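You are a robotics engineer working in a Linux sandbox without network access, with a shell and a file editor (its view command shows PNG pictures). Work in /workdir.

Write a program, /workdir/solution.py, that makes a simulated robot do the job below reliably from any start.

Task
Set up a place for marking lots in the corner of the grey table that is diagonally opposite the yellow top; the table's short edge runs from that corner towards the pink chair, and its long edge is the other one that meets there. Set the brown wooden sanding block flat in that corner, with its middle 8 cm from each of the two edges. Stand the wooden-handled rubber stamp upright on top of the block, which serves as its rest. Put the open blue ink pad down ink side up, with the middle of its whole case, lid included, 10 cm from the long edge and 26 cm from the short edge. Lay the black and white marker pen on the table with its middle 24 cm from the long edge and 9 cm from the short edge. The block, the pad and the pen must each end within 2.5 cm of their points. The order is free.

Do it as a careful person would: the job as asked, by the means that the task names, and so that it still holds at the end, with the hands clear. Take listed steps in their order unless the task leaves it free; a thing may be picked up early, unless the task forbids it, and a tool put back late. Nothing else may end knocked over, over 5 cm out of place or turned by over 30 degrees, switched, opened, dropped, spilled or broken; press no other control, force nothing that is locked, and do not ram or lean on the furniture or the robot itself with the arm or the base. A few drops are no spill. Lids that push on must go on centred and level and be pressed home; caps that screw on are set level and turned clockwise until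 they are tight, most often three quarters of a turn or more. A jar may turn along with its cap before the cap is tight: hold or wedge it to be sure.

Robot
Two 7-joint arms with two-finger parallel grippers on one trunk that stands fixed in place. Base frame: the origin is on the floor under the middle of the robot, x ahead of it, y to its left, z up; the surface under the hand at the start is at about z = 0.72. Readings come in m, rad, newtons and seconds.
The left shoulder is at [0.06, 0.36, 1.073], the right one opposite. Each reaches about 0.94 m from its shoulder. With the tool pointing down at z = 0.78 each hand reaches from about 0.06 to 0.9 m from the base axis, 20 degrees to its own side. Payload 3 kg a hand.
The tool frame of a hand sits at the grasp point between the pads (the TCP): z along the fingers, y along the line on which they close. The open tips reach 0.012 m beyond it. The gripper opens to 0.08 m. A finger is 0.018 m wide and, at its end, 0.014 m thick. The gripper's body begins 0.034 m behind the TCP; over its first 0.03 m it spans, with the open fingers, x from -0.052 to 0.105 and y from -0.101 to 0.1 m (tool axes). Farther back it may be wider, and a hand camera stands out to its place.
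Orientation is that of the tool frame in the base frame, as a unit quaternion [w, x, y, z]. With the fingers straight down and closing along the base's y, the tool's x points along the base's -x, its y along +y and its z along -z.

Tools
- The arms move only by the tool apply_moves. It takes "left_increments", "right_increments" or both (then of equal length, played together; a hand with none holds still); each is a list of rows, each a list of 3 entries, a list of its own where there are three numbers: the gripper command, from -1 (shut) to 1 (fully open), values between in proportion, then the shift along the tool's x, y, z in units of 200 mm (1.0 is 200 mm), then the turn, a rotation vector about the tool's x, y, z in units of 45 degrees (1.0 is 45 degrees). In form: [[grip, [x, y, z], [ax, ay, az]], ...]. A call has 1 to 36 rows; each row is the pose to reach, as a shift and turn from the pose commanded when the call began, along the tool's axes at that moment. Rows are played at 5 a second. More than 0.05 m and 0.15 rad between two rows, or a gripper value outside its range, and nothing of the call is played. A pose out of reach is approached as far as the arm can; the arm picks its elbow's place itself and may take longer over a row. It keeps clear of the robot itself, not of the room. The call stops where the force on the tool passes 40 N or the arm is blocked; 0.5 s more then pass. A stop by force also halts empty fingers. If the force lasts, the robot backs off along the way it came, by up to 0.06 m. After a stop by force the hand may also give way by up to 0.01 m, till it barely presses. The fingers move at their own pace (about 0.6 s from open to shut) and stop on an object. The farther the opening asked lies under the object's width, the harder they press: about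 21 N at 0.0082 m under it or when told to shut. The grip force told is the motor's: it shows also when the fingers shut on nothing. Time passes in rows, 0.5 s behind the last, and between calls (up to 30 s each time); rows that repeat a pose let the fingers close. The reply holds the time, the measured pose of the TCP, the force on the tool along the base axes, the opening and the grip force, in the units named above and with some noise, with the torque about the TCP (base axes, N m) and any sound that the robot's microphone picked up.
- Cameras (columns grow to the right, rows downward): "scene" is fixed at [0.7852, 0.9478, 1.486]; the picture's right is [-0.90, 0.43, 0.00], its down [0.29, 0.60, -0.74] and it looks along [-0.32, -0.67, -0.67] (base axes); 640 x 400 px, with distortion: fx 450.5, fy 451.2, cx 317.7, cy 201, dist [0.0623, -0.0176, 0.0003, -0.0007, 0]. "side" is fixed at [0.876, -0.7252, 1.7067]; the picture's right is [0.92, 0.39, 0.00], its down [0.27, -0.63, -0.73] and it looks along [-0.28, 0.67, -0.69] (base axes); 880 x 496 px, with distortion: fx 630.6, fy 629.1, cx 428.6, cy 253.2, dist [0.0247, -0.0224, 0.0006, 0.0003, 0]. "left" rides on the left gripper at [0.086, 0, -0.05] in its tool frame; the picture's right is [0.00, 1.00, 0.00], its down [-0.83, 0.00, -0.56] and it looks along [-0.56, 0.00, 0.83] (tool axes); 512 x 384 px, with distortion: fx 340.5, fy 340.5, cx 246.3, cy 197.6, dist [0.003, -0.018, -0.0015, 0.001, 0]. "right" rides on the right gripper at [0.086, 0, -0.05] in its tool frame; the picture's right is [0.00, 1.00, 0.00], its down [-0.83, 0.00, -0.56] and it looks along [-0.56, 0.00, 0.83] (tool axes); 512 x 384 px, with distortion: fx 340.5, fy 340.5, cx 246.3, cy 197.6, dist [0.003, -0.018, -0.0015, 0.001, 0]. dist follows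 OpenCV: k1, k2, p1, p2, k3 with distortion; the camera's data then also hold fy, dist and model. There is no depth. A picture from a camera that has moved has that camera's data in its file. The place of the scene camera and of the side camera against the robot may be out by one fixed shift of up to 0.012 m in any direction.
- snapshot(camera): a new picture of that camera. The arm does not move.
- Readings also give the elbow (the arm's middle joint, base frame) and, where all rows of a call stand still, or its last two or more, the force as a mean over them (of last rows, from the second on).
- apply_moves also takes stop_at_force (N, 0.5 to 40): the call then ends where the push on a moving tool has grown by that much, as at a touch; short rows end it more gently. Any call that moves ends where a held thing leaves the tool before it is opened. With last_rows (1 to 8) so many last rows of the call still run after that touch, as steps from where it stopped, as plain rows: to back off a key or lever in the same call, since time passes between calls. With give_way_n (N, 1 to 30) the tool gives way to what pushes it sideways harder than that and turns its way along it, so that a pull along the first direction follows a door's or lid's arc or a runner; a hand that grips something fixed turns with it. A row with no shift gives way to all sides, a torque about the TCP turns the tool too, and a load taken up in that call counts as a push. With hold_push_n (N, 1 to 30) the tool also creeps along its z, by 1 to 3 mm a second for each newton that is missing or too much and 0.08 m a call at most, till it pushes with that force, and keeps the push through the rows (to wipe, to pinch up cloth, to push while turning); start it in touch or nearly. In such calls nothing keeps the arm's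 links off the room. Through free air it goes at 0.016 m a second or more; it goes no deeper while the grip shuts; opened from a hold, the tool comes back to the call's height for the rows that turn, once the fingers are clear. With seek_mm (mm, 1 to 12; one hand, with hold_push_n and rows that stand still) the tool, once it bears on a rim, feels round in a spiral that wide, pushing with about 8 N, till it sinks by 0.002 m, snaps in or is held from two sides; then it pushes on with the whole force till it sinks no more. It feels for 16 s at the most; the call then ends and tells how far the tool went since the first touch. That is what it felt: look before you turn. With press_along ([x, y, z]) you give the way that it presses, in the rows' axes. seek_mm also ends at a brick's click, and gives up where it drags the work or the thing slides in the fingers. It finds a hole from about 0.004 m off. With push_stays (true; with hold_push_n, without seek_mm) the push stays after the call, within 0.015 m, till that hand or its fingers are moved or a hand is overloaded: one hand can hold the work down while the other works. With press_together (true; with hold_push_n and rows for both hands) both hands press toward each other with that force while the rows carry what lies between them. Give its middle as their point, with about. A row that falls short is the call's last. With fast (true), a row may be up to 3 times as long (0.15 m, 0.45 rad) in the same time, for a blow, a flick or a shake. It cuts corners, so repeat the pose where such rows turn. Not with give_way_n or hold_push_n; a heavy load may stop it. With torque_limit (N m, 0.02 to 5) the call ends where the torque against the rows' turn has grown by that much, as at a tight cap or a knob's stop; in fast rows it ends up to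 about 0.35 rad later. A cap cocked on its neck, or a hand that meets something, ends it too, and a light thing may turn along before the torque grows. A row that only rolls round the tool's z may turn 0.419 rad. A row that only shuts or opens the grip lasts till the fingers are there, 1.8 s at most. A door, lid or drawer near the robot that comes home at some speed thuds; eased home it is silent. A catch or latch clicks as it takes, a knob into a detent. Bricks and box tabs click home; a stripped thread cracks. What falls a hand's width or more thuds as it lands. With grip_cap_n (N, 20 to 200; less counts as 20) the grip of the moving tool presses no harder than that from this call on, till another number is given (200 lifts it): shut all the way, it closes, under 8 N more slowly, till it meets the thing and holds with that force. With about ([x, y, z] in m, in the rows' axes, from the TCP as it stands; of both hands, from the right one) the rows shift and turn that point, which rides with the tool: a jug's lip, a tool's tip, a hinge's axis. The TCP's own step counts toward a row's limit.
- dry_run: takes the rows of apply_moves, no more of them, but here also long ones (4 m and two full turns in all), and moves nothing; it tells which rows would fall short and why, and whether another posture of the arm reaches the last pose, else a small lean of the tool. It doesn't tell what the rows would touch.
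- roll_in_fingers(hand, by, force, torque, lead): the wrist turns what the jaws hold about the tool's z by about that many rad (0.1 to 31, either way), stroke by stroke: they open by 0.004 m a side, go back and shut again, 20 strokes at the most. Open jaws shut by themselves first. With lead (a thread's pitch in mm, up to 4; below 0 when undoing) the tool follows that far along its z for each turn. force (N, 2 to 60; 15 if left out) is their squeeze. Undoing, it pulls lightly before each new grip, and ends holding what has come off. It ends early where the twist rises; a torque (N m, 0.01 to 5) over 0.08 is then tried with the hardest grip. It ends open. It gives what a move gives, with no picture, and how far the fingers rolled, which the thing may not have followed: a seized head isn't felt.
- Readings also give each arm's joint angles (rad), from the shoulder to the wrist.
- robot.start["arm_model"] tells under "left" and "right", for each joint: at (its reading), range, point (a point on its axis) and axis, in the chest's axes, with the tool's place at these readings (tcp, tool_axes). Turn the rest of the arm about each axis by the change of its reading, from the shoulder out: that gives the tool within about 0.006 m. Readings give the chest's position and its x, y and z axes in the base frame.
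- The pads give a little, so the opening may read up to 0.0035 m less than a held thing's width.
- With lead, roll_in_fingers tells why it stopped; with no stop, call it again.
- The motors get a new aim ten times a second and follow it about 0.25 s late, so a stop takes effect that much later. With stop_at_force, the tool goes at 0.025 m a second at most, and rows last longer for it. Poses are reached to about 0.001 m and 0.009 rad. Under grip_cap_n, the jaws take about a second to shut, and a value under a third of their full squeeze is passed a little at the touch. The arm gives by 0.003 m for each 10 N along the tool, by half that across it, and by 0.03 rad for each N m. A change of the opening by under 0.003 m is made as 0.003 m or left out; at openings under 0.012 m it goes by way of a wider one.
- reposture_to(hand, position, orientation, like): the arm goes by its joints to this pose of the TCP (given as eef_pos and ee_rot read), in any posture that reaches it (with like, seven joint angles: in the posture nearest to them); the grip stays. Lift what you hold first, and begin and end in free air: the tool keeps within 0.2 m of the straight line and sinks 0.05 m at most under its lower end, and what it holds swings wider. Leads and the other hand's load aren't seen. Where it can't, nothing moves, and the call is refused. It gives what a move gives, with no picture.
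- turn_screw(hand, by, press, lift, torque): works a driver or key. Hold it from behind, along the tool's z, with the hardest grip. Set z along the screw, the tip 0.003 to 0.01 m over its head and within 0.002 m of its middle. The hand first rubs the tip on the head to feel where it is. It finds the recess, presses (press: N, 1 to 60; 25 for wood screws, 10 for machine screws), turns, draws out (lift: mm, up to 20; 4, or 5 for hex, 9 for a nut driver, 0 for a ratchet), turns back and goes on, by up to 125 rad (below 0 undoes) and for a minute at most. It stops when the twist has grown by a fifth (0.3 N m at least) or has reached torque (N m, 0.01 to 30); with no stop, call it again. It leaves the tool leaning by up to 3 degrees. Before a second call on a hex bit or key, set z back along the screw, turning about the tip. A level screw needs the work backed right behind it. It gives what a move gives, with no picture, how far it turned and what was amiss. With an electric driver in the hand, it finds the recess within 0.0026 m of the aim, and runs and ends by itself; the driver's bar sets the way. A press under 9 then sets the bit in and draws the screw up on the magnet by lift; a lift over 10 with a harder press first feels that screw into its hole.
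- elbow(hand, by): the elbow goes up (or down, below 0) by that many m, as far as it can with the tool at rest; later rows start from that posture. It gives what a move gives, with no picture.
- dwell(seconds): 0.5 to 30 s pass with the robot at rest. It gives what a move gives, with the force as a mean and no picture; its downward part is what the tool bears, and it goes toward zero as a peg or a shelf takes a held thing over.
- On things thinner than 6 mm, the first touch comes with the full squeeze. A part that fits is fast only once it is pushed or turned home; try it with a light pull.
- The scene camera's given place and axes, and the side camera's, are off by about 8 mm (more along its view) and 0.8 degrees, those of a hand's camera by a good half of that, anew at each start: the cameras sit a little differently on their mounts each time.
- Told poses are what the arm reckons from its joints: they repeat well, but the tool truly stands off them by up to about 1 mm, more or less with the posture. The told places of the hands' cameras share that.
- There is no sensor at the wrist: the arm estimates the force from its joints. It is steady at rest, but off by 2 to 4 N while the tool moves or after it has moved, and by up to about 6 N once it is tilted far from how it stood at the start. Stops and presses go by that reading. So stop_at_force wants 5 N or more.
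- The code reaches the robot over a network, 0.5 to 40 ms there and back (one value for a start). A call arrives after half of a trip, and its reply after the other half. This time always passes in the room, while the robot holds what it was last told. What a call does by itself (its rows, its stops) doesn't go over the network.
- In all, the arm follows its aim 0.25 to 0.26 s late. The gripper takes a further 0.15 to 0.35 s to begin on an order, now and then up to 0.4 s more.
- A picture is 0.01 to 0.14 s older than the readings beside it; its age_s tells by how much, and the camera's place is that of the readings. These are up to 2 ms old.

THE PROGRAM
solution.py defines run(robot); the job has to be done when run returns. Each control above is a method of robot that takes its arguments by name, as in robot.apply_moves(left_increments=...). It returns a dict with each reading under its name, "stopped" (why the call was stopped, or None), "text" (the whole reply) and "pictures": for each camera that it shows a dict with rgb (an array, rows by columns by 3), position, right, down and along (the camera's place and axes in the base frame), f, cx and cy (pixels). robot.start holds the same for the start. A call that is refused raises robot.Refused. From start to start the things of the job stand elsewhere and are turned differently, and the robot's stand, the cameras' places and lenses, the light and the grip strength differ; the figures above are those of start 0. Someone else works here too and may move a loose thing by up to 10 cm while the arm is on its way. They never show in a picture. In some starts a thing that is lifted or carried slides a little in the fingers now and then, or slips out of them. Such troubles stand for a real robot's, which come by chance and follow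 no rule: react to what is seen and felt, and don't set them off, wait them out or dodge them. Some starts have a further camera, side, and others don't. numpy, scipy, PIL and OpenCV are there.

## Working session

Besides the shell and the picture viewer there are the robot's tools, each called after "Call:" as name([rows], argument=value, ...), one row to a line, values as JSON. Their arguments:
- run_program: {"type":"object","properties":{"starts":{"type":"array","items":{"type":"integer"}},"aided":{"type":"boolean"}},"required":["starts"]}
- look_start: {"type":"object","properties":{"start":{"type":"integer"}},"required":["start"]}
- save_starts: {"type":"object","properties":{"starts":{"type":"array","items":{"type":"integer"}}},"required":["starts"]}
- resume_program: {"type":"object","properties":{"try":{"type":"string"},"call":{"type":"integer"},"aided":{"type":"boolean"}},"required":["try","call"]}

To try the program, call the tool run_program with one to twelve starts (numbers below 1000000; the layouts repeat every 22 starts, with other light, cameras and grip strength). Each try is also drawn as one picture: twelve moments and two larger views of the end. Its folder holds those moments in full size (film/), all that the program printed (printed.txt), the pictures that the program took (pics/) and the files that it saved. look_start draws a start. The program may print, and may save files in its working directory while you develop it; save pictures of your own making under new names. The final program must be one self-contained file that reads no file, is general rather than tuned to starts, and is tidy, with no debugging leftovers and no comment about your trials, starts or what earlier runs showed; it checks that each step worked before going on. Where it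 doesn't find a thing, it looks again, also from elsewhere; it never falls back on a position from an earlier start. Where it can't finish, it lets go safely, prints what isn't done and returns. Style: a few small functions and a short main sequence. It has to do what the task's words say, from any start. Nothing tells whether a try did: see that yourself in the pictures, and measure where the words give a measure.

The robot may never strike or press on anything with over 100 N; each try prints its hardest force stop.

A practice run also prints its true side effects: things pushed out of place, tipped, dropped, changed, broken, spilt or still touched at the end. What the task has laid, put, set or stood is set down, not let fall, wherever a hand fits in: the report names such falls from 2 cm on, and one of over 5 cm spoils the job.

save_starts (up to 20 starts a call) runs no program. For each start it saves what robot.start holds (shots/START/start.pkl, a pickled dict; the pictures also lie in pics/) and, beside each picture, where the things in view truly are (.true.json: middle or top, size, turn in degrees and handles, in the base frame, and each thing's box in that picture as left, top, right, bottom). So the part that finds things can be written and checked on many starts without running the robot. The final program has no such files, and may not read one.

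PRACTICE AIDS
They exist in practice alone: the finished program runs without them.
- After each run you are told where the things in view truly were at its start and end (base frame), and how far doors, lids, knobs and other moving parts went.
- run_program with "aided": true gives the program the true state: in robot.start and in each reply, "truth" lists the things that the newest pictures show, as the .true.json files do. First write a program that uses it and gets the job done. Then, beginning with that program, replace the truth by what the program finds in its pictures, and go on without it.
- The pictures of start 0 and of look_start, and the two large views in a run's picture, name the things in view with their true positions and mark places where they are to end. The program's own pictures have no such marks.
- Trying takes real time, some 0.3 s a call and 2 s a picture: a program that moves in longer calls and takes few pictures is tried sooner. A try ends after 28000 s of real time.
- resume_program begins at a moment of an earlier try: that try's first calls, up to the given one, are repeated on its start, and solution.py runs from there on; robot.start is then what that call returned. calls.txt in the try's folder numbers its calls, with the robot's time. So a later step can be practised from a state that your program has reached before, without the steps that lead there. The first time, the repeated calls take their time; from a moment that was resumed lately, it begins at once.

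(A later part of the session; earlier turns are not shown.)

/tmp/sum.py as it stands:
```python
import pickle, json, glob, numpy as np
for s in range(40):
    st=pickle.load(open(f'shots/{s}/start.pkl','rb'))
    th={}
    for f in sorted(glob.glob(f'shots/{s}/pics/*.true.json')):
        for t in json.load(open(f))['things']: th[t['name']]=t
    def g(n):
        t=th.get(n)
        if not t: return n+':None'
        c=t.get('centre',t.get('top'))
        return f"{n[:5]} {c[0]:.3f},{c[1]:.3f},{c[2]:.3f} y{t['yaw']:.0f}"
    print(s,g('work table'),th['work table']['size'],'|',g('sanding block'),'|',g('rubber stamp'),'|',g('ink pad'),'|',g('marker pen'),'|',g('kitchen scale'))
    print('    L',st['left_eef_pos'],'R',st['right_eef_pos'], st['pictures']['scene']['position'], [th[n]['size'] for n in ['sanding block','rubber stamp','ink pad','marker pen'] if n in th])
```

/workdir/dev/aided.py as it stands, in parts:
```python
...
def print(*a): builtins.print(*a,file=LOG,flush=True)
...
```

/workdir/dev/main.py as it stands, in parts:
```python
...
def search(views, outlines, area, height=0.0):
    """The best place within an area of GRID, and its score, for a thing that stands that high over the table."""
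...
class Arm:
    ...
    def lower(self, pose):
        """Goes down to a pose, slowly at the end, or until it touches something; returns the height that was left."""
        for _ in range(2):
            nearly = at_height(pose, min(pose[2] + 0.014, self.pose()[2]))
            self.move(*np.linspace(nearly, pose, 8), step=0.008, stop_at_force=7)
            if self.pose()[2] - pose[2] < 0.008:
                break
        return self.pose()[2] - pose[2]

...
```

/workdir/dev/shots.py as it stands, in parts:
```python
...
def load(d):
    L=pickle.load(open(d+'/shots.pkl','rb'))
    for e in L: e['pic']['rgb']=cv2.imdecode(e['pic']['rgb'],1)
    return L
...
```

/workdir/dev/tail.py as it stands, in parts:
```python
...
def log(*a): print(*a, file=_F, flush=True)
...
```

View /workdir/tmp/a.png

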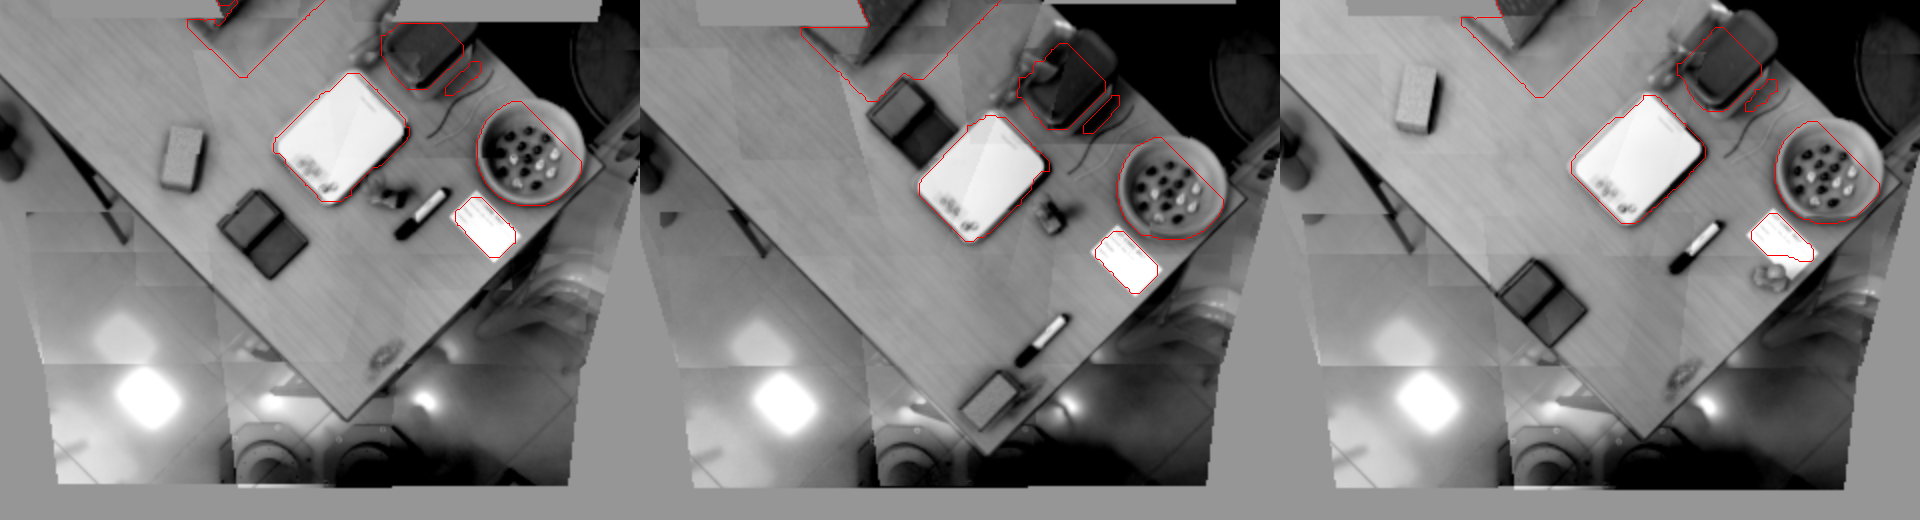

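Call:
run_program(starts=[34,35,36,37,38,39,40,41,42,43,51,53], aided=true)

```text
start 34: the program ran to its end; ended at 285 s after 167 calls; force stops 0; side effects: none; picture: runs/022_start34/film.png
truly, at the start (base frame, m): sanding block middle [0.916, 0.363, 0.735], turned 170.0 degrees; work table top [0.932, 0.115, 0.72], turned 135.0 degrees; ink pad middle [0.562, 0.173, 0.728], turned 135.0 degrees; marker pen middle [0.607, -0.184, 0.729], turned 135.0 degrees; rubber stamp middle [0.652, -0.136, 0.759], turned -59.0 degrees; lot card middle [0.636, -0.332, 0.72], turned -135.0 degrees; kitchen scale tare button middle [0.699, -0.021, 0.739], slid to -0.0 (shut 0.0, open 0.002); red cord lock plunger middle [0.736, -0.368, 0.73], slid to -0.0 (shut 0.0, open 0.003); cord lock middle [0.743, -0.365, 0.73], turned -157.0 degrees; cord lock middle [0.718, -0.392, 0.73], turned -119.0 degrees; white cord lock plunger middle [0.714, -0.399, 0.73], slid to -0.0 (shut 0.0, open 0.003); red cord lock plunger middle [0.772, -0.361, 0.73], slid to -0.0 (shut 0.0, open 0.003); white cord lock plunger middle [0.758, -0.387, 0.73], slid to -0.0 (shut 0.0, open 0.003); cord lock middle [0.78, -0.361, 0.73], turned 176.0 degrees; cord lock middle [0.741, -0.407, 0.73], turned -83.0 degrees; cord lock middle [0.715, -0.429, 0.73], turned -65.0 degrees
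truly, at the end (base frame, m): sanding block middle [0.356, -0.057, 0.735], turned 135.0 degrees; work table top [0.932, 0.115, 0.72], turned 135.0 degrees; ink pad middle [0.497, 0.058, 0.728], turned 135.0 degrees; marker pen middle [0.476, -0.16, 0.729], turned 135.0 degrees; rubber stamp middle [0.357, -0.06, 0.789], turned -45.0 degrees; cord lock middle [0.737, -0.459, 0.73], turned -36.0 degrees; green cord lock plunger middle [0.719, -0.436, 0.73], slid to -0.0 (shut 0.0, open 0.003); cord lock middle [0.715, -0.429, 0.73], turned -65.0 degrees; cord lock middle [0.773, -0.467, 0.73], turned -2.0 degrees; cord lock middle [0.753, -0.436, 0.73], turned -25.0 degrees; white cord lock plunger middle [0.714, -0.399, 0.73], slid to -0.0 (shut 0.0, open 0.003); green cord lock plunger middle [0.742, -0.414, 0.73], slid to -0.0 (shut 0.0, open 0.003); cord lock middle [0.718, -0.392, 0.73], turned -119.0 degrees; cord lock middle [0.741, -0.407, 0.73], turned -83.0 degrees; green cord lock plunger middle [0.765, -0.42, 0.73], slid to -0.0 (shut 0.0, open 0.003); sample dish middle [0.767, -0.414, 0.739], turned 135.0 degrees
truly, parts that move: kitchen scale tare button slides from 0 (shut) to 2 (open) mm: -0 at the start, -0 to -0 on the way, -0 at the end; red cord lock plunger slides from 0 (shut) to 3 (open) mm: -0 at the start, -0 to -0 on the way, -0 at the end; white cord lock plunger slides from 0 (shut) to 3 (open) mm: -0 at the start, -0 to -0 on the way, -0 at the end; green cord lock plunger slides from 0 (shut) to 3 (open) mm: -0 at the start, -0 to -0 on the way, -0 at the end
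Done: all four things are in their places.

start 35: the program ran to its end; ended at 292 s after 168 calls; force stops 1, the hardest at 40 N; side effects: none; picture: runs/022_start35/film.png
truly, at the start (base frame, m): sanding block middle [0.902, 0.291, 0.735], turned 170.0 degrees; work table top [0.896, 0.08, 0.72], turned 135.0 degrees; ink pad middle [0.566, 0.065, 0.728], turned 135.0 degrees; marker pen middle [0.658, -0.161, 0.729], turned 135.0 degrees; rubber stamp middle [0.59, -0.214, 0.759], turned -72.0 degrees; kitchen scale tare button middle [0.664, -0.056, 0.739], slid to -0.0 (shut 0.0, open 0.002); lot card middle [0.601, -0.368, 0.72], turned -135.0 degrees; kitchen scale middle [0.764, -0.078, 0.729], turned -135.0 degrees; red cord lock plunger middle [0.701, -0.404, 0.73], slid to -0.0 (shut 0.0, open 0.003); cord lock middle [0.708, -0.401, 0.73], turned -157.0 degrees; cord lock middle [0.682, -0.428, 0.73], turned -119.0 degrees; white cord lock plunger middle [0.679, -0.434, 0.73], slid to -0.0 (shut 0.0, open 0.003); red cord lock plunger middle [0.737, -0.396, 0.73], slid to -0.0 (shut 0.0, open 0.003); cord lock middle [0.744, -0.396, 0.73], turned 176.0 degrees; white cord lock plunger middle [0.723, -0.423, 0.73], slid to -0.0 (shut 0.0, open 0.003); cord lock middle [0.73, -0.422, 0.73], turned -176.0 degrees
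truly, at the end (base frame, m): sanding block middle [0.328, -0.096, 0.735], turned 135.0 degrees; work table top [0.896, 0.08, 0.72], turned 135.0 degrees; ink pad middle [0.464, 0.024, 0.728], turned 135.0 degrees; marker pen middle [0.442, -0.195, 0.729], turned 135.0 degrees; rubber stamp middle [0.331, -0.094, 0.789], turned -47.0 degrees; cord lock middle [0.702, -0.494, 0.73], turned -36.0 degrees; green cord lock plunger middle [0.683, -0.471, 0.73], slid to -0.0 (shut 0.0, open 0.003); white cord lock plunger middle [0.708, -0.498, 0.73], slid to -0.0 (shut 0.0, open 0.003); cord lock middle [0.68, -0.464, 0.73], turned -65.0 degrees; cord lock middle [0.738, -0.503, 0.73], turned -2.0 degrees; cord lock middle [0.717, -0.472, 0.73], turned -25.0 degrees; white cord lock plunger middle [0.679, -0.434, 0.73], slid to -0.0 (shut 0.0, open 0.003); white cord lock plunger middle [0.724, -0.475, 0.73], slid to -0.0 (shut 0.0, open 0.003); green cord lock plunger middle [0.707, -0.449, 0.73], slid to -0.0 (shut 0.0, open 0.003); cord lock middle [0.682, -0.428, 0.73], turned -119.0 degrees; cord lock middle [0.706, -0.442, 0.73], turned -83.0 degrees
truly, parts that move: kitchen scale tare button slides from 0 (shut) to 2 (open) mm: -0 at the start, -0 to -0 on the way, -0 at the end; red cord lock plunger slides from 0 (shut) to 3 (open) mm: -0 at the start, -0 to -0 on the way, -0 at the end; white cord lock plunger slides from 0 (shut) to 3 (open) mm: -0 at the start, -0 to -0 on the way, -0 at the end; green cord lock plunger slides from 0 (shut) to 3 (open) mm: -0 at the start, -0 to -0 on the way, -0 at the end
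Done: all four things are in their places.

start 36: the program ran to its end; ended at 287 s after 161 calls; force stops 0; side effects: none; picture: runs/022_start36/film.png
truly, at the start (base frame, m): sanding block middle [0.905, 0.366, 0.735], turned 170.0 degrees; work table top [0.967, 0.08, 0.72], turned 135.0 degrees; ink pad middle [0.622, 0.09, 0.728], turned 135.0 degrees; marker pen middle [0.68, -0.186, 0.729], turned 135.0 degrees; rubber stamp middle [0.609, -0.059, 0.759], turned -127.0 degrees; lot card middle [0.672, -0.368, 0.72], turned -135.0 degrees; red cord lock plunger middle [0.772, -0.404, 0.73], slid to -0.0 (shut 0.0, open 0.003); cord lock middle [0.778, -0.401, 0.73], turned -157.0 degrees; cord lock middle [0.753, -0.428, 0.73], turned -119.0 degrees; white cord lock plunger middle [0.75, -0.434, 0.73], slid to -0.0 (shut 0.0, open 0.003); red cord lock plunger middle [0.808, -0.396, 0.73], slid to -0.0 (shut 0.0, open 0.003); kitchen scale tare button middle [0.735, -0.056, 0.739], slid to -0.0 (shut 0.0, open 0.002); cord lock middle [0.815, -0.396, 0.73], turned 176.0 degrees; white cord lock plunger middle [0.794, -0.423, 0.73], slid to -0.0 (shut 0.0, open 0.003); cord lock middle [0.801, -0.422, 0.73], turned -176.0 degrees; cord lock middle [0.776, -0.442, 0.73], turned -83.0 degrees
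truly, at the end (base frame, m): sanding block middle [0.393, -0.093, 0.735], turned 135.0 degrees; work table top [0.967, 0.08, 0.72], turned 135.0 degrees; ink pad middle [0.534, 0.022, 0.728], turned 135.0 degrees; marker pen middle [0.512, -0.196, 0.729], turned 135.0 degrees; rubber stamp middle [0.392, -0.093, 0.789], turned -45.0 degrees; cord lock middle [0.751, -0.464, 0.73], turned -65.0 degrees; cord lock middle [0.773, -0.494, 0.73], turned -36.0 degrees; white cord lock plunger middle [0.75, -0.434, 0.73], slid to -0.0 (shut 0.0, open 0.003); cord lock middle [0.753, -0.428, 0.73], turned -119.0 degrees; cord lock middle [0.788, -0.472, 0.73], turned -25.0 degrees; green cord lock plunger middle [0.777, -0.449, 0.73], slid to -0.0 (shut 0.0, open 0.003); cord lock middle [0.809, -0.503, 0.73], turned -2.0 degrees; cord lock middle [0.776, -0.442, 0.73], turned -83.0 degrees; lot card middle [0.672, -0.368, 0.72], turned -135.0 degrees; green cord lock plunger middle [0.8, -0.456, 0.73], slid to -0.0 (shut 0.0, open 0.003); sample dish middle [0.803, -0.449, 0.739], turned 135.0 degrees
truly, parts that move: red cord lock plunger slides from 0 (shut) to 3 (open) mm: -0 at the start, -0 to -0 on the way, -0 at the end; white cord lock plunger slides from 0 (shut) to 3 (open) mm: -0 at the start, -0 to -0 on the way, -0 at the end; kitchen scale tare button slides from 0 (shut) to 2 (open) mm: -0 at the start, -0 to -0 on the way, -0 at the end; green cord lock plunger slides from 0 (shut) to 3 (open) mm: -0 at the start, -0 to -0 on the way, -0 at the end
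Done: all four things are in their places.

start 37: the program ran to its end; ended at 278 s after 160 calls; force stops 0; side effects: none; picture: runs/022_start37/film.png
truly, at the start (base frame, m): sanding block middle [0.831, 0.349, 0.735], turned 170.0 degrees; work table top [1.002, 0.115, 0.72], turned 135.0 degrees; ink pad middle [0.79, 0.188, 0.728], turned 135.0 degrees; marker pen middle [0.6, -0.127, 0.729], turned 135.0 degrees; rubber stamp middle [0.686, 0.001, 0.759], turned -68.0 degrees; kitchen scale tare button middle [0.77, -0.021, 0.739], slid to -0.0 (shut 0.0, open 0.002); lot card middle [0.707, -0.332, 0.72], turned -135.0 degrees; kitchen scale middle [0.87, -0.042, 0.729], turned -135.0 degrees; cord lock middle [0.814, -0.365, 0.73], turned -157.0 degrees; cord lock middle [0.788, -0.392, 0.73], turned -119.0 degrees; cord lock middle [0.85, -0.361, 0.73], turned 176.0 degrees; white cord lock plunger middle [0.829, -0.387, 0.73], slid to -0.0 (shut 0.0, open 0.003); cord lock middle [0.812, -0.407, 0.73], turned -83.0 degrees; cord lock middle [0.836, -0.387, 0.73], turned -176.0 degrees; cord lock middle [0.786, -0.429, 0.73], turned -65.0 degrees; sample dish middle [0.838, -0.414, 0.739], turned 135.0 degrees
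truly, at the end (base frame, m): sanding block middle [0.43, -0.055, 0.735], turned 135.0 degrees; work table top [1.002, 0.115, 0.72], turned 135.0 degrees; ink pad middle [0.57, 0.057, 0.728], turned 136.0 degrees; marker pen middle [0.55, -0.159, 0.729], turned 135.0 degrees; rubber stamp middle [0.432, -0.057, 0.789], turned -44.0 degrees; cord lock middle [0.786, -0.429, 0.73], turned -65.0 degrees; cord lock middle [0.808, -0.459, 0.73], turned -36.0 degrees; white cord lock plunger middle [0.785, -0.399, 0.73], slid to -0.0 (shut 0.0, open 0.003); cord lock middle [0.788, -0.392, 0.73], turned -119.0 degrees; cord lock middle [0.823, -0.436, 0.73], turned -25.0 degrees; cord lock middle [0.844, -0.467, 0.73], turned -2.0 degrees; green cord lock plunger middle [0.813, -0.414, 0.73], slid to -0.0 (shut 0.0, open 0.003); cord lock middle [0.812, -0.407, 0.73], turned -83.0 degrees; lot card middle [0.707, -0.332, 0.72], turned -135.0 degrees; green cord lock plunger middle [0.835, -0.42, 0.73], slid to -0.0 (shut 0.0, open 0.003); sample dish middle [0.838, -0.414, 0.739], turned 135.0 degrees
truly, parts that move: kitchen scale tare button slides from 0 (shut) to 2 (open) mm: -0 at the start, -0 to -0 on the way, -0 at the end; white cord lock plunger slides from 0 (shut) to 3 (open) mm: -0 at the start, -0 to -0 on the way, -0 at the end; green cord lock plunger slides from 0 (shut) to 3 (open) mm: -0 at the start, -0 to -0 on the way, -0 at the end; red cord lock plunger slides from 0 (shut) to 3 (open) mm: -0 at the start, -0 to -0 on the way, -0 at the end
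Done: all four things are in their places.

start 38: the program ran to its end; ended at 289 s after 160 calls; force stops 0; side effects: none; picture: runs/022_start38/film.png
truly, at the start (base frame, m): sanding block middle [0.923, 0.397, 0.735], turned 170.0 degrees; work table top [0.932, 0.115, 0.72], turned 135.0 degrees; ink pad middle [0.575, 0.189, 0.728], turned 135.0 degrees; marker pen middle [0.445, -0.031, 0.729], turned 135.0 degrees; rubber stamp middle [0.712, -0.224, 0.759], turned 137.0 degrees; kitchen scale tare button middle [0.699, -0.021, 0.739], slid to -0.0 (shut 0.0, open 0.002); lot card middle [0.636, -0.332, 0.72], turned -135.0 degrees; kitchen scale middle [0.799, -0.042, 0.729], turned -135.0 degrees; red cord lock plunger middle [0.736, -0.368, 0.73], slid to -0.0 (shut 0.0, open 0.003); cord lock middle [0.743, -0.365, 0.73], turned -157.0 degrees; cord lock middle [0.718, -0.392, 0.73], turned -119.0 degrees; white cord lock plunger middle [0.714, -0.399, 0.73], slid to -0.0 (shut 0.0, open 0.003); red cord lock plunger middle [0.772, -0.361, 0.73], slid to -0.0 (shut 0.0, open 0.003); cord lock middle [0.78, -0.361, 0.73], turned 176.0 degrees; white cord lock plunger middle [0.758, -0.387, 0.73], slid to -0.0 (shut 0.0, open 0.003); cord lock middle [0.741, -0.407, 0.73], turned -83.0 degrees
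truly, at the end (base frame, m): sanding block middle [0.356, -0.053, 0.735], turned -135.0 degrees; work table top [0.932, 0.115, 0.72], turned 135.0 degrees; ink pad middle [0.499, 0.061, 0.728], turned 134.0 degrees; marker pen middle [0.477, -0.157, 0.729], turned 134.0 degrees; rubber stamp middle [0.359, -0.051, 0.789], turned -133.0 degrees; cord lock middle [0.737, -0.459, 0.73], turned -36.0 degrees; white cord lock plunger middle [0.743, -0.463, 0.73], slid to -0.0 (shut 0.0, open 0.003); green cord lock plunger middle [0.719, -0.436, 0.73], slid to -0.0 (shut 0.0, open 0.003); cord lock middle [0.715, -0.429, 0.73], turned -65.0 degrees; cord lock middle [0.773, -0.467, 0.73], turned -2.0 degrees; cord lock middle [0.753, -0.436, 0.73], turned -25.0 degrees; white cord lock plunger middle [0.714, -0.399, 0.73], slid to -0.0 (shut 0.0, open 0.003); green cord lock plunger middle [0.742, -0.414, 0.73], slid to -0.0 (shut 0.0, open 0.003); cord lock middle [0.718, -0.392, 0.73], turned -119.0 degrees; cord lock middle [0.741, -0.407, 0.73], turned -83.0 degrees; green cord lock plunger middle [0.765, -0.42, 0.73], slid to -0.0 (shut 0.0, open 0.003)
truly, parts that move: kitchen scale tare button slides from 0 (shut) to 2 (open) mm: -0 at the start, -0 to -0 on the way, -0 at the end; red cord lock plunger slides from 0 (shut) to 3 (open) mm: -0 at the start, -0 to -0 on the way, -0 at the end; white cord lock plunger slides from 0 (shut) to 3 (open) mm: -0 at the start, -0 to -0 on the way, -0 at the end; green cord lock plunger slides from 0 (shut) to 3 (open) mm: -0 at the start, -0 to -0 on the way, -0 at the end
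Done: all four things are in their places.

start 39: the program ran to its end; ended at 293 s after 167 calls; force stops 0; side effects: none; picture: runs/022_start39/film.png
truly, at the start (base frame, m): sanding block middle [0.87, 0.371, 0.735], turned 170.0 degrees; work table top [1.002, 0.115, 0.72], turned 135.0 degrees; ink pad middle [0.678, 0.153, 0.728], turned 135.0 degrees; marker pen middle [0.724, -0.171, 0.729], turned 135.0 degrees; rubber stamp middle [0.626, -0.244, 0.759], turned -121.0 degrees; lot card middle [0.707, -0.332, 0.72], turned -135.0 degrees; red cord lock plunger middle [0.807, -0.368, 0.73], slid to -0.0 (shut 0.0, open 0.003); cord lock middle [0.788, -0.392, 0.73], turned -119.0 degrees; cord lock middle [0.814, -0.365, 0.73], turned -157.0 degrees; kitchen scale tare button middle [0.77, -0.021, 0.739], slid to -0.0 (shut 0.0, open 0.002); white cord lock plunger middle [0.785, -0.399, 0.73], slid to -0.0 (shut 0.0, open 0.003); red cord lock plunger middle [0.843, -0.361, 0.73], slid to -0.0 (shut 0.0, open 0.003); white cord lock plunger middle [0.829, -0.387, 0.73], slid to -0.0 (shut 0.0, open 0.003); cord lock middle [0.812, -0.407, 0.73], turned -83.0 degrees; cord lock middle [0.786, -0.429, 0.73], turned -65.0 degrees; cord lock middle [0.85, -0.361, 0.73], turned 176.0 degrees
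truly, at the end (base frame, m): sanding block middle [0.424, -0.062, 0.735], turned 135.0 degrees; work table top [1.002, 0.115, 0.72], turned 135.0 degrees; ink pad middle [0.565, 0.054, 0.728], turned 135.0 degrees; marker pen middle [0.547, -0.169, 0.729], turned 136.0 degrees; rubber stamp middle [0.426, -0.065, 0.789], turned -46.0 degrees; cord lock middle [0.786, -0.429, 0.73], turned -65.0 degrees; cord lock middle [0.808, -0.459, 0.73], turned -36.0 degrees; white cord lock plunger middle [0.785, -0.399, 0.73], slid to -0.0 (shut 0.0, open 0.003); cord lock middle [0.788, -0.392, 0.73], turned -119.0 degrees; cord lock middle [0.823, -0.436, 0.73], turned -25.0 degrees; cord lock middle [0.844, -0.467, 0.73], turned -2.0 degrees; green cord lock plunger middle [0.813, -0.414, 0.73], slid to -0.0 (shut 0.0, open 0.003); cord lock middle [0.812, -0.407, 0.73], turned -83.0 degrees; lot card middle [0.707, -0.332, 0.72], turned -135.0 degrees; white cord lock plunger middle [0.851, -0.468, 0.73], slid to -0.0 (shut 0.0, open 0.003); green cord lock plunger middle [0.835, -0.42, 0.73], slid to -0.0 (shut 0.0, open 0.003)
truly, parts that move: red cord lock plunger slides from 0 (shut) to 3 (open) mm: -0 at the start, -0 to -0 on the way, -0 at the end; kitchen scale tare button slides from 0 (shut) to 2 (open) mm: -0 at the start, -0 to -0 on the way, -0 at the end; white cord lock plunger slides from 0 (shut) to 3 (open) mm: -0 at the start, -0 to -0 on the way, -0 at the end; green cord lock plunger slides from 0 (shut) to 3 (open) mm: -0 at the start, -0 to -0 on the way, -0 at the end
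Done: all four things are in their places.

start 40: the program ran to its end; ended at 276 s after 158 calls; force stops 0; side effects: none; picture: runs/022_start40/film.png
truly, at the start (base frame, m): sanding block middle [0.863, 0.258, 0.735], turned 170.0 degrees; work table top [0.932, 0.115, 0.72], turned 135.0 degrees; ink pad middle [0.594, 0.228, 0.728], turned 135.0 degrees; marker pen middle [0.757, -0.164, 0.729], turned 135.0 degrees; rubber stamp middle [0.597, -0.069, 0.759], turned -104.0 degrees; lot card middle [0.636, -0.332, 0.72], turned -135.0 degrees; cord lock middle [0.718, -0.392, 0.73], turned -119.0 degrees; red cord lock plunger middle [0.736, -0.368, 0.73], slid to -0.0 (shut 0.0, open 0.003); white cord lock plunger middle [0.714, -0.399, 0.73], slid to -0.0 (shut 0.0, open 0.003); cord lock middle [0.743, -0.365, 0.73], turned -157.0 degrees; cord lock middle [0.715, -0.429, 0.73], turned -65.0 degrees; cord lock middle [0.741, -0.407, 0.73], turned -83.0 degrees; kitchen scale tare button middle [0.699, -0.021, 0.739], slid to -0.0 (shut 0.0, open 0.002); red cord lock plunger middle [0.772, -0.361, 0.73], slid to -0.0 (shut 0.0, open 0.003); white cord lock plunger middle [0.758, -0.387, 0.73], slid to -0.0 (shut 0.0, open 0.003); cord lock middle [0.78, -0.361, 0.73], turned 176.0 degrees
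truly, at the end (base frame, m): sanding block middle [0.356, -0.057, 0.735], turned 135.0 degrees; work table top [0.932, 0.115, 0.72], turned 135.0 degrees; ink pad middle [0.496, 0.058, 0.728], turned 134.0 degrees; marker pen middle [0.477, -0.161, 0.729], turned 135.0 degrees; rubber stamp middle [0.358, -0.061, 0.789], turned -42.0 degrees; cord lock middle [0.737, -0.459, 0.73], turned -36.0 degrees; green cord lock plunger middle [0.719, -0.436, 0.73], slid to -0.0 (shut 0.0, open 0.003); cord lock middle [0.715, -0.429, 0.73], turned -65.0 degrees; cord lock middle [0.773, -0.467, 0.73], turned -2.0 degrees; cord lock middle [0.753, -0.436, 0.73], turned -25.0 degrees; white cord lock plunger middle [0.714, -0.399, 0.73], slid to -0.0 (shut 0.0, open 0.003); green cord lock plunger middle [0.742, -0.414, 0.73], slid to -0.0 (shut 0.0, open 0.003); cord lock middle [0.718, -0.392, 0.73], turned -119.0 degrees; cord lock middle [0.741, -0.407, 0.73], turned -83.0 degrees; green cord lock plunger middle [0.765, -0.42, 0.73], slid to -0.0 (shut 0.0, open 0.003); sample dish middle [0.767, -0.414, 0.739], turned 135.0 degrees
truly, parts that move: red cord lock plunger slides from 0 (shut) to 3 (open) mm: -0 at the start, -0 to -0 on the way, -0 at the end; white cord lock plunger slides from 0 (shut) to 3 (open) mm: -0 at the start, -0 to -0 on the way, -0 at the end; kitchen scale tare button slides from 0 (shut) to 2 (open) mm: -0 at the start, -0 to -0 on the way, -0 at the end; green cord lock plunger slides from 0 (shut) to 3 (open) mm: -0 at the start, -0 to -0 on the way, -0 at the end
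Done: all four things are in their places.

start 41: the program ran to its end; ended at 274 s after 159 calls; force stops 0; side effects: none; picture: runs/022_start41/film.png
truly, at the start (base frame, m): sanding block middle [0.367, 0.425, 0.735], turned -145.0 degrees; work table top [0.578, 0.24, 0.72], turned -180.0 degrees; ink pad middle [0.26, -0.031, 0.728], turned -180.0 degrees; marker pen middle [0.535, -0.189, 0.729], turned -180.0 degrees; rubber stamp middle [0.619, -0.299, 0.759], turned 86.0 degrees; kitchen scale middle [0.595, 0.035, 0.729], turned -90.0 degrees; lid middle [0.835, 0.005, 0.779], turned -180.0 degrees; metal scoop middle [0.825, 0.115, 0.741], turned -176.0 degrees; lot card middle [0.685, -0.285, 0.72], turned -90.0 degrees; sample box middle [0.835, 0.005, 0.75], turned -180.0 degrees; kitchen scale tare button middle [0.509, -0.02, 0.739], slid to -0.0 (shut 0.0, open 0.002); cord lock middle [0.785, -0.27, 0.73], turned -74.0 degrees; red cord lock plunger middle [0.781, -0.24, 0.73], slid to -0.0 (shut 0.0, open 0.003); cord lock middle [0.784, -0.233, 0.73], turned -112.0 degrees; cord lock middle [0.809, -0.298, 0.73], turned -20.0 degrees; test drawcord middle [0.82, -0.077, 0.721]
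truly, at the end (base frame, m): sanding block middle [0.294, -0.292, 0.735], turned 180.0 degrees; work table top [0.578, 0.24, 0.72], turned -180.0 degrees; ink pad middle [0.312, -0.111, 0.728], turned 180.0 degrees; marker pen middle [0.451, -0.279, 0.729], turned -180.0 degrees; rubber stamp middle [0.297, -0.296, 0.789], turned 178.0 degrees; storage box middle [0.693, 0.495, 0.788], turned -174.0 degrees
truly, parts that move: kitchen scale tare button slides from 0 (shut) to 2 (open) mm: -0 at the start, -0 to -0 on the way, -0 at the end; red cord lock plunger slides from 0 (shut) to 3 (open) mm: -0 at the start, -0 to -0 on the way, -0 at the end; white cord lock plunger slides from 0 (shut) to 3 (open) mm: -0 at the start, -0 to -0 on the way, -0 at the end; green cord lock plunger slides from 0 (shut) to 3 (open) mm: -0 at the start, -0 to -0 on the way, -0 at the end
Done: all four things are in their places.

start 42: the program ran to its end; ended at 289 s after 160 calls; force stops 0; side effects: none; picture: runs/022_start42/film.png
truly, at the start (base frame, m): sanding block middle [0.926, 0.344, 0.735], turned 170.0 degrees; work table top [0.932, 0.115, 0.72], turned 135.0 degrees; ink pad middle [0.824, 0.182, 0.728], turned 135.0 degrees; marker pen middle [0.629, 0.107, 0.729], turned 135.0 degrees; rubber stamp middle [0.632, -0.216, 0.759], turned 73.0 degrees; kitchen scale tare button middle [0.699, -0.021, 0.739], slid to -0.0 (shut 0.0, open 0.002); lot card middle [0.636, -0.332, 0.72], turned -135.0 degrees; kitchen scale middle [0.799, -0.042, 0.729], turned -135.0 degrees; red cord lock plunger middle [0.736, -0.368, 0.73], slid to -0.0 (shut 0.0, open 0.003); cord lock middle [0.743, -0.365, 0.73], turned -157.0 degrees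; cord lock middle [0.718, -0.392, 0.73], turned -119.0 degrees; white cord lock plunger middle [0.714, -0.399, 0.73], slid to -0.0 (shut 0.0, open 0.003); red cord lock plunger middle [0.772, -0.361, 0.73], slid to -0.0 (shut 0.0, open 0.003); cord lock middle [0.78, -0.361, 0.73], turned 176.0 degrees; white cord lock plunger middle [0.758, -0.387, 0.73], slid to -0.0 (shut 0.0, open 0.003); cord lock middle [0.766, -0.387, 0.73], turned -176.0 degrees
truly, at the end (base frame, m): sanding block middle [0.357, -0.059, 0.735], turned -136.0 degrees; work table top [0.932, 0.115, 0.72], turned 135.0 degrees; ink pad middle [0.499, 0.058, 0.728], turned 134.0 degrees; marker pen middle [0.477, -0.162, 0.729], turned 135.0 degrees; rubber stamp middle [0.36, -0.064, 0.789], turned 50.0 degrees; cord lock middle [0.737, -0.459, 0.73], turned -36.0 degrees; green cord lock plunger middle [0.719, -0.436, 0.73], slid to -0.0 (shut 0.0, open 0.003); cord lock middle [0.715, -0.429, 0.73], turned -65.0 degrees; cord lock middle [0.773, -0.467, 0.73], turned -2.0 degrees; cord lock middle [0.753, -0.436, 0.73], turned -25.0 degrees; white cord lock plunger middle [0.714, -0.399, 0.73], slid to -0.0 (shut 0.0, open 0.003); green cord lock plunger middle [0.742, -0.414, 0.73], slid to -0.0 (shut 0.0, open 0.003); cord lock middle [0.718, -0.392, 0.73], turned -119.0 degrees; cord lock middle [0.741, -0.407, 0.73], turned -83.0 degrees; green cord lock plunger middle [0.765, -0.42, 0.73], slid to -0.0 (shut 0.0, open 0.003); sample dish middle [0.767, -0.414, 0.739], turned 135.0 degrees
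truly, parts that move: kitchen scale tare button slides from 0 (shut) to 2 (open) mm: -0 at the start, -0 to -0 on the way, -0 at the end; red cord lock plunger slides from 0 (shut) to 3 (open) mm: -0 at the start, -0 to -0 on the way, -0 at the end; white cord lock plunger slides from 0 (shut) to 3 (open) mm: -0 at the start, -0 to -0 on the way, -0 at the end; green cord lock plunger slides from 0 (shut) to 3 (open) mm: -0 at the start, -0 to -0 on the way, -0 at the end
Done: all four things are in their places.

start 43: the program ran to its end; ended at 282 s after 160 calls; force stops 0; side effects: none; picture: runs/022_start43/film.png
truly, at the start (base frame, m): sanding block middle [0.851, 0.332, 0.735], turned 170.0 degrees; work table top [0.967, 0.15, 0.72], turned 135.0 degrees; ink pad middle [0.704, 0.201, 0.728], turned 135.0 degrees; marker pen middle [0.476, -0.153, 0.729], turned 135.0 degrees; rubber stamp middle [0.654, -0.026, 0.759], turned -26.0 degrees; kitchen scale tare button middle [0.735, 0.015, 0.739], slid to -0.0 (shut 0.0, open 0.002); lot card middle [0.672, -0.297, 0.72], turned -135.0 degrees; kitchen scale middle [0.834, -0.007, 0.729], turned -135.0 degrees; red cord lock plunger middle [0.772, -0.333, 0.73], slid to -0.0 (shut 0.0, open 0.003); cord lock middle [0.778, -0.33, 0.73], turned -157.0 degrees; red cord lock plunger middle [0.808, -0.325, 0.73], slid to -0.0 (shut 0.0, open 0.003); cord lock middle [0.815, -0.326, 0.73], turned 176.0 degrees; cord lock middle [0.753, -0.357, 0.73], turned -119.0 degrees; white cord lock plunger middle [0.75, -0.363, 0.73], slid to -0.0 (shut 0.0, open 0.003); white cord lock plunger middle [0.794, -0.352, 0.73], slid to -0.0 (shut 0.0, open 0.003); cord lock middle [0.801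, -0.351, 0.73], turned -176.0 degrees
truly, at the end (base frame, m): sanding block middle [0.39, -0.024, 0.735], turned 135.0 degrees; work table top [0.967, 0.15, 0.72], turned 135.0 degrees; ink pad middle [0.529, 0.093, 0.728], turned 135.0 degrees; marker pen middle [0.51, -0.126, 0.729], turned 135.0 degrees; rubber stamp middle [0.391, -0.027, 0.789], turned -42.0 degrees; cord lock middle [0.773, -0.423, 0.73], turned -36.0 degrees; green cord lock plunger middle [0.754, -0.4, 0.73], slid to -0.0 (shut 0.0, open 0.003); cord lock middle [0.751, -0.394, 0.73], turned -65.0 degrees; cord lock middle [0.809, -0.432, 0.73], turned -2.0 degrees; cord lock middle [0.788, -0.401, 0.73], turned -25.0 degrees; white cord lock plunger middle [0.75, -0.363, 0.73], slid to -0.0 (shut 0.0, open 0.003); green cord lock plunger middle [0.777, -0.379, 0.73], slid to -0.0 (shut 0.0, open 0.003); cord lock middle [0.753, -0.357, 0.73], turned -119.0 degrees; cord lock middle [0.776, -0.371, 0.73], turned -83.0 degrees; green cord lock plunger middle [0.8, -0.385, 0.73], slid to -0.0 (shut 0.0, open 0.003); sample dish middle [0.803, -0.378, 0.739], turned 135.0 degrees
truly, parts that move: kitchen scale tare button slides from 0 (shut) to 2 (open) mm: -0 at the start, -0 to -0 on the way, -0 at the end; red cord lock plunger slides from 0 (shut) to 3 (open) mm: -0 at the start, -0 to -0 on the way, -0 at the end; white cord lock plunger slides from 0 (shut) to 3 (open) mm: -0 at the start, -0 to -0 on the way, -0 at the end; green cord lock plunger slides from 0 (shut) to 3 (open) mm: -0 at the start, -0 to -0 on the way, -0 at the end
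Done: all four things are in their places.

start 51: the program ran to its end; ended at 313 s after 186 calls; force stops 0; side effects: none; picture: runs/022_start51/film.png
truly, at the start (base frame, m): sanding block middle [0.794, 0.313, 0.735], turned 170.0 degrees; work table top [0.932, 0.115, 0.72], turned 135.0 degrees; ink pad middle [0.875, 0.141, 0.728], turned 135.0 degrees; marker pen middle [0.492, -0.273, 0.729], turned 135.0 degrees; rubber stamp middle [0.72, -0.177, 0.759], turned -146.0 degrees; lot card middle [0.636, -0.332, 0.72], turned -135.0 degrees; kitchen scale tare button middle [0.699, -0.021, 0.739], slid to -0.0 (shut 0.0, open 0.002); red cord lock plunger middle [0.736, -0.368, 0.73], slid to -0.0 (shut 0.0, open 0.003); cord lock middle [0.718, -0.392, 0.73], turned -119.0 degrees; white cord lock plunger middle [0.714, -0.399, 0.73], slid to -0.0 (shut 0.0, open 0.003); cord lock middle [0.743, -0.365, 0.73], turned -157.0 degrees; cord lock middle [0.715, -0.429, 0.73], turned -65.0 degrees; red cord lock plunger middle [0.772, -0.361, 0.73], slid to -0.0 (shut 0.0, open 0.003); cord lock middle [0.741, -0.407, 0.73], turned -83.0 degrees; white cord lock plunger middle [0.758, -0.387, 0.73], slid to -0.0 (shut 0.0, open 0.003); cord lock middle [0.78, -0.361, 0.73], turned 176.0 degrees
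truly, at the end (base frame, m): sanding block middle [0.363, -0.062, 0.735], turned 135.0 degrees; work table top [0.932, 0.115, 0.72], turned 135.0 degrees; ink pad middle [0.495, 0.062, 0.728], turned 134.0 degrees; marker pen middle [0.475, -0.16, 0.729], turned 135.0 degrees; rubber stamp middle [0.364, -0.064, 0.789], turned 126.0 degrees; cord lock middle [0.737, -0.459, 0.73], turned -36.0 degrees; green cord lock plunger middle [0.719, -0.436, 0.73], slid to -0.0 (shut 0.0, open 0.003); cord lock middle [0.715, -0.429, 0.73], turned -65.0 degrees; cord lock middle [0.773, -0.467, 0.73], turned -2.0 degrees; cord lock middle [0.753, -0.436, 0.73], turned -25.0 degrees; white cord lock plunger middle [0.714, -0.399, 0.73], slid to -0.0 (shut 0.0, open 0.003); green cord lock plunger middle [0.742, -0.414, 0.73], slid to -0.0 (shut 0.0, open 0.003); cord lock middle [0.718, -0.392, 0.73], turned -119.0 degrees; cord lock middle [0.741, -0.407, 0.73], turned -83.0 degrees; green cord lock plunger middle [0.765, -0.42, 0.73], slid to -0.0 (shut 0.0, open 0.003); sample dish middle [0.767, -0.414, 0.739], turned 135.0 degrees
truly, parts that move: kitchen scale tare button slides from 0 (shut) to 2 (open) mm: -0 at the start, -0 to -0 on the way, -0 at the end; red cord lock plunger slides from 0 (shut) to 3 (open) mm: -0 at the start, -0 to -0 on the way, -0 at the end; white cord lock plunger slides from 0 (shut) to 3 (open) mm: -0 at the start, -0 to -0 on the way, -0 at the end; green cord lock plunger slides from 0 (shut) to 3 (open) mm: -0 at the start, -0 to -0 on the way, -0 at the end
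Done: all four things are in their places.

start 53: the program ran to its end; ended at 277 s after 167 calls; force stops 0; side effects: none; picture: runs/022_start53/film.png
truly, at the start (base frame, m): sanding block middle [0.829, 0.273, 0.735], turned 170.0 degrees; work table top [1.002, 0.115, 0.72], turned 135.0 degrees; ink pad middle [0.683, 0.11, 0.728], turned 135.0 degrees; marker pen middle [0.728, -0.204, 0.729], turned 135.0 degrees; rubber stamp middle [0.759, -0.132, 0.759], turned -101.0 degrees; lot card middle [0.707, -0.332, 0.72], turned -135.0 degrees; cord lock middle [0.788, -0.392, 0.73], turned -119.0 degrees; white cord lock plunger middle [0.785, -0.399, 0.73], slid to -0.0 (shut 0.0, open 0.003); red cord lock plunger middle [0.807, -0.368, 0.73], slid to -0.0 (shut 0.0, open 0.003); cord lock middle [0.814, -0.365, 0.73], turned -157.0 degrees; cord lock middle [0.786, -0.429, 0.73], turned -65.0 degrees; cord lock middle [0.812, -0.407, 0.73], turned -83.0 degrees; white cord lock plunger middle [0.829, -0.387, 0.73], slid to -0.0 (shut 0.0, open 0.003); red cord lock plunger middle [0.843, -0.361, 0.73], slid to -0.0 (shut 0.0, open 0.003); green cord lock plunger middle [0.813, -0.414, 0.73], slid to -0.0 (shut 0.0, open 0.003); cord lock middle [0.836, -0.387, 0.73], turned -176.0 degrees
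truly, at the end (base frame, m): sanding block middle [0.426, -0.058, 0.735], turned 135.0 degrees; work table top [1.002, 0.115, 0.72], turned 135.0 degrees; ink pad middle [0.568, 0.056, 0.728], turned 136.0 degrees; marker pen middle [0.544, -0.161, 0.729], turned 135.0 degrees; rubber stamp middle [0.424, -0.06, 0.789], turned -45.0 degrees; cord lock middle [0.786, -0.429, 0.73], turned -65.0 degrees; cord lock middle [0.808, -0.459, 0.73], turned -36.0 degrees; white cord lock plunger middle [0.785, -0.399, 0.73], slid to -0.0 (shut 0.0, open 0.003); cord lock middle [0.788, -0.392, 0.73], turned -119.0 degrees; cord lock middle [0.823, -0.436, 0.73], turned -25.0 degrees; cord lock middle [0.844, -0.467, 0.73], turned -2.0 degrees; green cord lock plunger middle [0.813, -0.414, 0.73], slid to -0.0 (shut 0.0, open 0.003); cord lock middle [0.812, -0.407, 0.73], turned -83.0 degrees; lot card middle [0.707, -0.332, 0.72], turned -135.0 degrees; green cord lock plunger middle [0.835, -0.42, 0.73], slid to -0.0 (shut 0.0, open 0.003); sample dish middle [0.838, -0.414, 0.739], turned 135.0 degrees
truly, parts that move: white cord lock plunger slides from 0 (shut) to 3 (open) mm: -0 at the start, -0 to -0 on the way, -0 at the end; red cord lock plunger slides from 0 (shut) to 3 (open) mm: -0 at the start, -0 to -0 on the way, -0 at the end; green cord lock plunger slides from 0 (shut) to 3 (open) mm: -0 at the start, -0 to -0 on the way, -0 at the end; kitchen scale tare button slides from 0 (shut) to 2 (open) mm: -0 at the start, -0 to -0 on the way, -0 at the end
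Done: all four things are in their places.
```

```bash
cd /workdir && python dev/sum.py 022; grep -B6 -A3 "stopped" runs/022_start35/log.txt | cut -c1-220; grep -A8 "take pad" runs/022_start51/log.txt | grep -v "  S " | cut -c1-160
```

```text
022_start34 T2 block(l t-20) pad(l) stamp(r) pen(r) | [] {pen: 3, block: 3, pad: 2, stamp: 3}
022_start35 T5 block(l t-20) early22 pad(l) !!stopped left [ 0.49   0.047  0.737 -0.784  0.002] 0.0752 stopped in stamp(r) pen(r) | [] {pen: 1, block: 7, pad: 1, stamp: 3}
022_start36 T3 pen(r) block(l t-20) early23 pad(l) stamp(r) | [] {pen: 2, block: 3, pad: 1, stamp: 2}
022_start37 T5 pen(r) block(l) pad(l) stamp(l) | [] {pen: 3, block: 2, pad: 1, stamp: 3}
022_start38 T5 pen(r) block(l t-20) pad(l) stamp(r) | [] {pen: 4, block: 1, pad: 2, stamp: 3}
022_start39 T5 block(l t-12) pad(l) stamp(r) pen(r) | [] {pen: 8, block: 4, pad: 2, stamp: 4}
022_start40 T3 pen(r) block(l t-12) pad(l) stamp(r) | [] {pen: 3, block: 4, pad: 1, stamp: 2}
022_start41 T3 pen(r) block(l) pad(l) stamp(r t15) | [] {pen: 3, block: 7, pad: 6, stamp: 4}
022_start42 T4 pen(l) block(l t-20) pad(l t-12) stamp(r) | [] {pen: 4, block: 5, pad: 2, stamp: 7}
022_start43 T1 pen(r) block(l t-12) pad(l) stamp(r) | [] {pen: 2, block: 5, pad: 2, stamp: 1}
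022_start51 T2 pen(r) !!moved pen(r) block(l) early20 pad(l t-20) stamp(r) | [] {pen: 4, block: 11, pad: 4, stamp: 4}
022_start53 T1 block(l) pad(l) stamp(r) pen(r) | [] {pen: 4, block: 4, pad: 3, stamp: 1}
S block 61 score [0.8  0.89 0.96] min@ 022_start37 max@ 022_start34 err [3.2 7.6] 022_start41
S block margin 24 score [0.4  0.52 0.61] min@ 022_start37 max@ 022_start41 err [0. 0.] 022_start34
S knob 16 score [0.55 0.65 0.7 ] min@ 022_start34 max@ 022_start38 err [1.6 2.9] 022_start42
S pad 61 score [0.55 0.68 0.76] min@ 022_start37 max@ 022_start36 err [2.6 8.6] 022_start42
S pad margin 15 score [0.34 0.41 0.44] min@ 022_start37 max@ 022_start43 err [0. 0.] 022_start37
S pen 61 score [0.82 0.94 0.99] min@ 022_start39 max@ 022_start42 err [4.6 8. ] 022_start39
S pen margin 44 score [0.27 0.49 0.55] min@ 022_start51 max@ 022_start41 err [0. 0.] 022_start34
S stamp 45 score [0.51 0.63 0.7 ] min@ 022_start35 max@ 022_start36 err [3.  5.5] 022_start39
S stamp WRONG 16 score [0.14 0.2  0.31] min@ 022_start37 max@ 022_start38 err [392.8 921.1] 022_start36
S stamp margin 26 score [0.3  0.37 0.48] min@ 022_start35 max@ 022_start51 err [0. 0.] 022_start35
T block 36 score [0.68 0.94 1.  ] min@ 022_start35 max@ 022_start36 err [1.6 4.7] 022_start42
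T pad 36 score [0.44 0.76 0.9 ] min@ 022_start51 max@ 022_start53 err [1.2 5.7] 022_start51
T pen 38 score [0.86 0.93 0.98] min@ 022_start39 max@ 022_start51 err [2.6 4.2] 022_start40
T pen absent 1 score [0.26 0.26 0.26] min@ 022_start51 max@ 022_start51 err [90.7 90.7] 022_start51
T stamp 36 score [0.57 0.74 0.82] min@ 022_start53 max@ 022_start36 err [1.4 3.3] 022_start39
  T pad 0.83 shift 2.9 [0.569 0.066 0.72  2.355] err 3.0 #15
  T pad 0.87 shift 1.3 [0.568 0.065 0.72  2.343] err 1.8 #16
  T pad 0.73 shift 0.3 [0.568 0.065 0.72  2.343] err 1.7 #17
  shut 0.0752 OK 114.8
  carry to [ 0.49   0.047  0.737 -0.79   0.   ] n 7 lift 0.016
  shut 0.0752 OK 118.8
  !! stopped left [ 0.49   0.047  0.737 -0.784  0.002] 0.0752 stopped in row 7 (left hand): the force on the tool passed its limit at 40 N (the readings are from after the stop); the 120.7
  lower left 0.0062 [ 0. -0. -1.]
survey 127.4 #18
  S pen 0.64 [ 0.653 -0.16   0.72   2.373] err 5.2 n=3
take pad left [ 0.045 -0.035  0.019] tilt -20.0 [ 0.87  0.2   0.97 -0.79 -0.35] 187.5
  T pad 0.73 shift 4.5 [0.876 0.138 0.72  2.357] err 3.4 #33
  T pad 0.80 shift 3.0 [0.874 0.14  0.72  2.353] err 1.4 #34
  T pad 0.44 shift 5.8 [0.879 0.137 0.72  2.361] err 5.7 #35
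  shut 0.0752 OK 203.5
  carry to [ 0.491  0.114  0.739 -0.785 -0.349] n 21 lift 0.042
  shut 0.0752 OK 211.4
  lower left 0.0059 [1. 1. 1.]
survey 219.6 #36
```

```bash
cd /workdir && sed -i 's/self.move(\*np.linspace(nearly, pose, 8), step=0.008, stop_at_force=7)/self.move(*np.linspace(nearly, pose, 15), step=0.008, stop_at_force=7)/' dev/main.py && cat > dev/moves.py <<'EOF'
import glob,pickle,sys,numpy as np
np.set_printoptions(suppress=True)
for d in sorted(sum([glob.glob('runs/%s_*'%a) for a in sys.argv[1:]],[])):
    try: L=pickle.load(open(d+'/shots.pkl','rb'))
    except Exception: continue
    last={}
    for i,e in enumerate(L):
        for t in e['truth']:
            n=t['name']
            if 'centre' in t and 'lock' not in n.replace('block','') and 'cord' not in n:
                p=np.array([*t['centre'][:2],t.get('yaw',0)])
                if n in last and np.linalg.norm(p[:2]-last[n][0][:2])>0.015:
                    a,j=last[n]; low=[x for x in L[j:i] if x['tag']=='close' and x['pose'][2]<0.85 and np.linalg.norm(x['pose'][:2]-a[:2])<0.07]
                    if e['tag']=='close' and i-j==1 or not low: print(d[5:],n,a.round(3),'->',p.round(3),'d %.3f'%np.linalg.norm(p[:2]-a[:2]),'r %.3f->%.3f'%(np.hypot(*a[:2]),np.hypot(*p[:2])),j,L[j]['tag'],i,e['tag'])
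                last[n]=(p,i)
EOF
python dev/moves.py 01[4-9] 02[0-9]
```

```text
017_start19 ink pad [   0.26    -0.031 -180.   ] -> [   0.311   -0.053 -180.   ] d 0.056 r 0.262->0.315 18 close 19 close
019_start23 sanding block [  0.83    0.315 170.   ] -> [  0.82    0.395 173.   ] d 0.081 r 0.888->0.910 15 close 16 close
019_start25 sanding block [  0.798   0.349 170.   ] -> [  0.749   0.312 169.   ] d 0.061 r 0.871->0.811 15 close 16 close
019_start28 marker pen [  0.672  -0.247 135.   ] -> [  0.587  -0.229 138.   ] d 0.087 r 0.716->0.630 7 close 8 close
019_start29 ink pad [  0.875   0.141 135.   ] -> [  0.905   0.092 135.   ] d 0.057 r 0.886->0.910 25 close 26 close
020_start29 ink pad [  0.905   0.092 135.   ] -> [  0.864   0.139 139.   ] d 0.062 r 0.910->0.875 10 side 11 survey
021_start9 ink pad [  0.683   0.11  135.   ] -> [  0.622   0.038 135.   ] d 0.094 r 0.692->0.623 33 close 34 close
022_start51 marker pen [  0.492  -0.273 135.   ] -> [  0.506  -0.192 132.   ] d 0.082 r 0.563->0.541 7 close 8 close
```

```bash
cd /workdir && cat > dev/stampstat.py <<'EOF'
import glob,re,sys
T,F=[],[]
for d in sorted(sum([glob.glob('runs/%s_*'%a) for a in sys.argv[1:]],[])):
    L=[l for l in open(d+'/log.txt') if l.startswith('  S stamp')]
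    for a,b in zip(L[::2],L[1::2]):
        l=max(a,b,key=lambda l:float(l.split()[2])); e=float(re.search(r'err (\S+)',l)[1])
        (F if ' up' in l or e>25 else T).append((float(l.split()[2]),d[5:],l.strip()[12:]))
for x in sorted(T)[:6]: print('T',*x)
for x in sorted(F)[-6:]: print('F',*x)
EOF
python dev/stampstat.py 018 019 02[0-9]
```

```text
T 0.45 021_start9  [ 0.434 -0.11   0.72   0.854] err 4.6 n=3
T 0.51 022_start35  [ 0.589 -0.215  0.72   1.878] err 1.5 n=3
T 0.51 022_start35  [ 0.589 -0.215  0.72   1.889] err 1.6 n=3
T 0.51 022_start35  [ 0.589 -0.215  0.72   5.027] err 1.5 n=3
T 0.51 022_start39  [ 0.621 -0.247  0.72   1.014] err 5.5 n=3
T 0.52 018_start19  [ 0.616 -0.301  0.72   1.467] err 3.5 n=3
F 0.25 022_start35  [ 0.358 -0.13   0.72   3.585] err 45.2 up n=3
F 0.27 018_start2  [ 0.338 -0.029  0.72   5.833] err 31.8 up n=3
F 0.29 022_start39  [ 0.392 -0.035  0.72   0.974] err 45.4 up n=3
F 0.31 022_start38  [ 0.39  -0.044  0.72   1.039] err 31.8 up n=3
F 0.31 022_start40  [ 0.323 -0.025  0.72   0.592] err 50.0 up n=3
F 0.36 019_start28  [ 0.312 -0.067  0.72   2.291] err 31.5 up n=3
```

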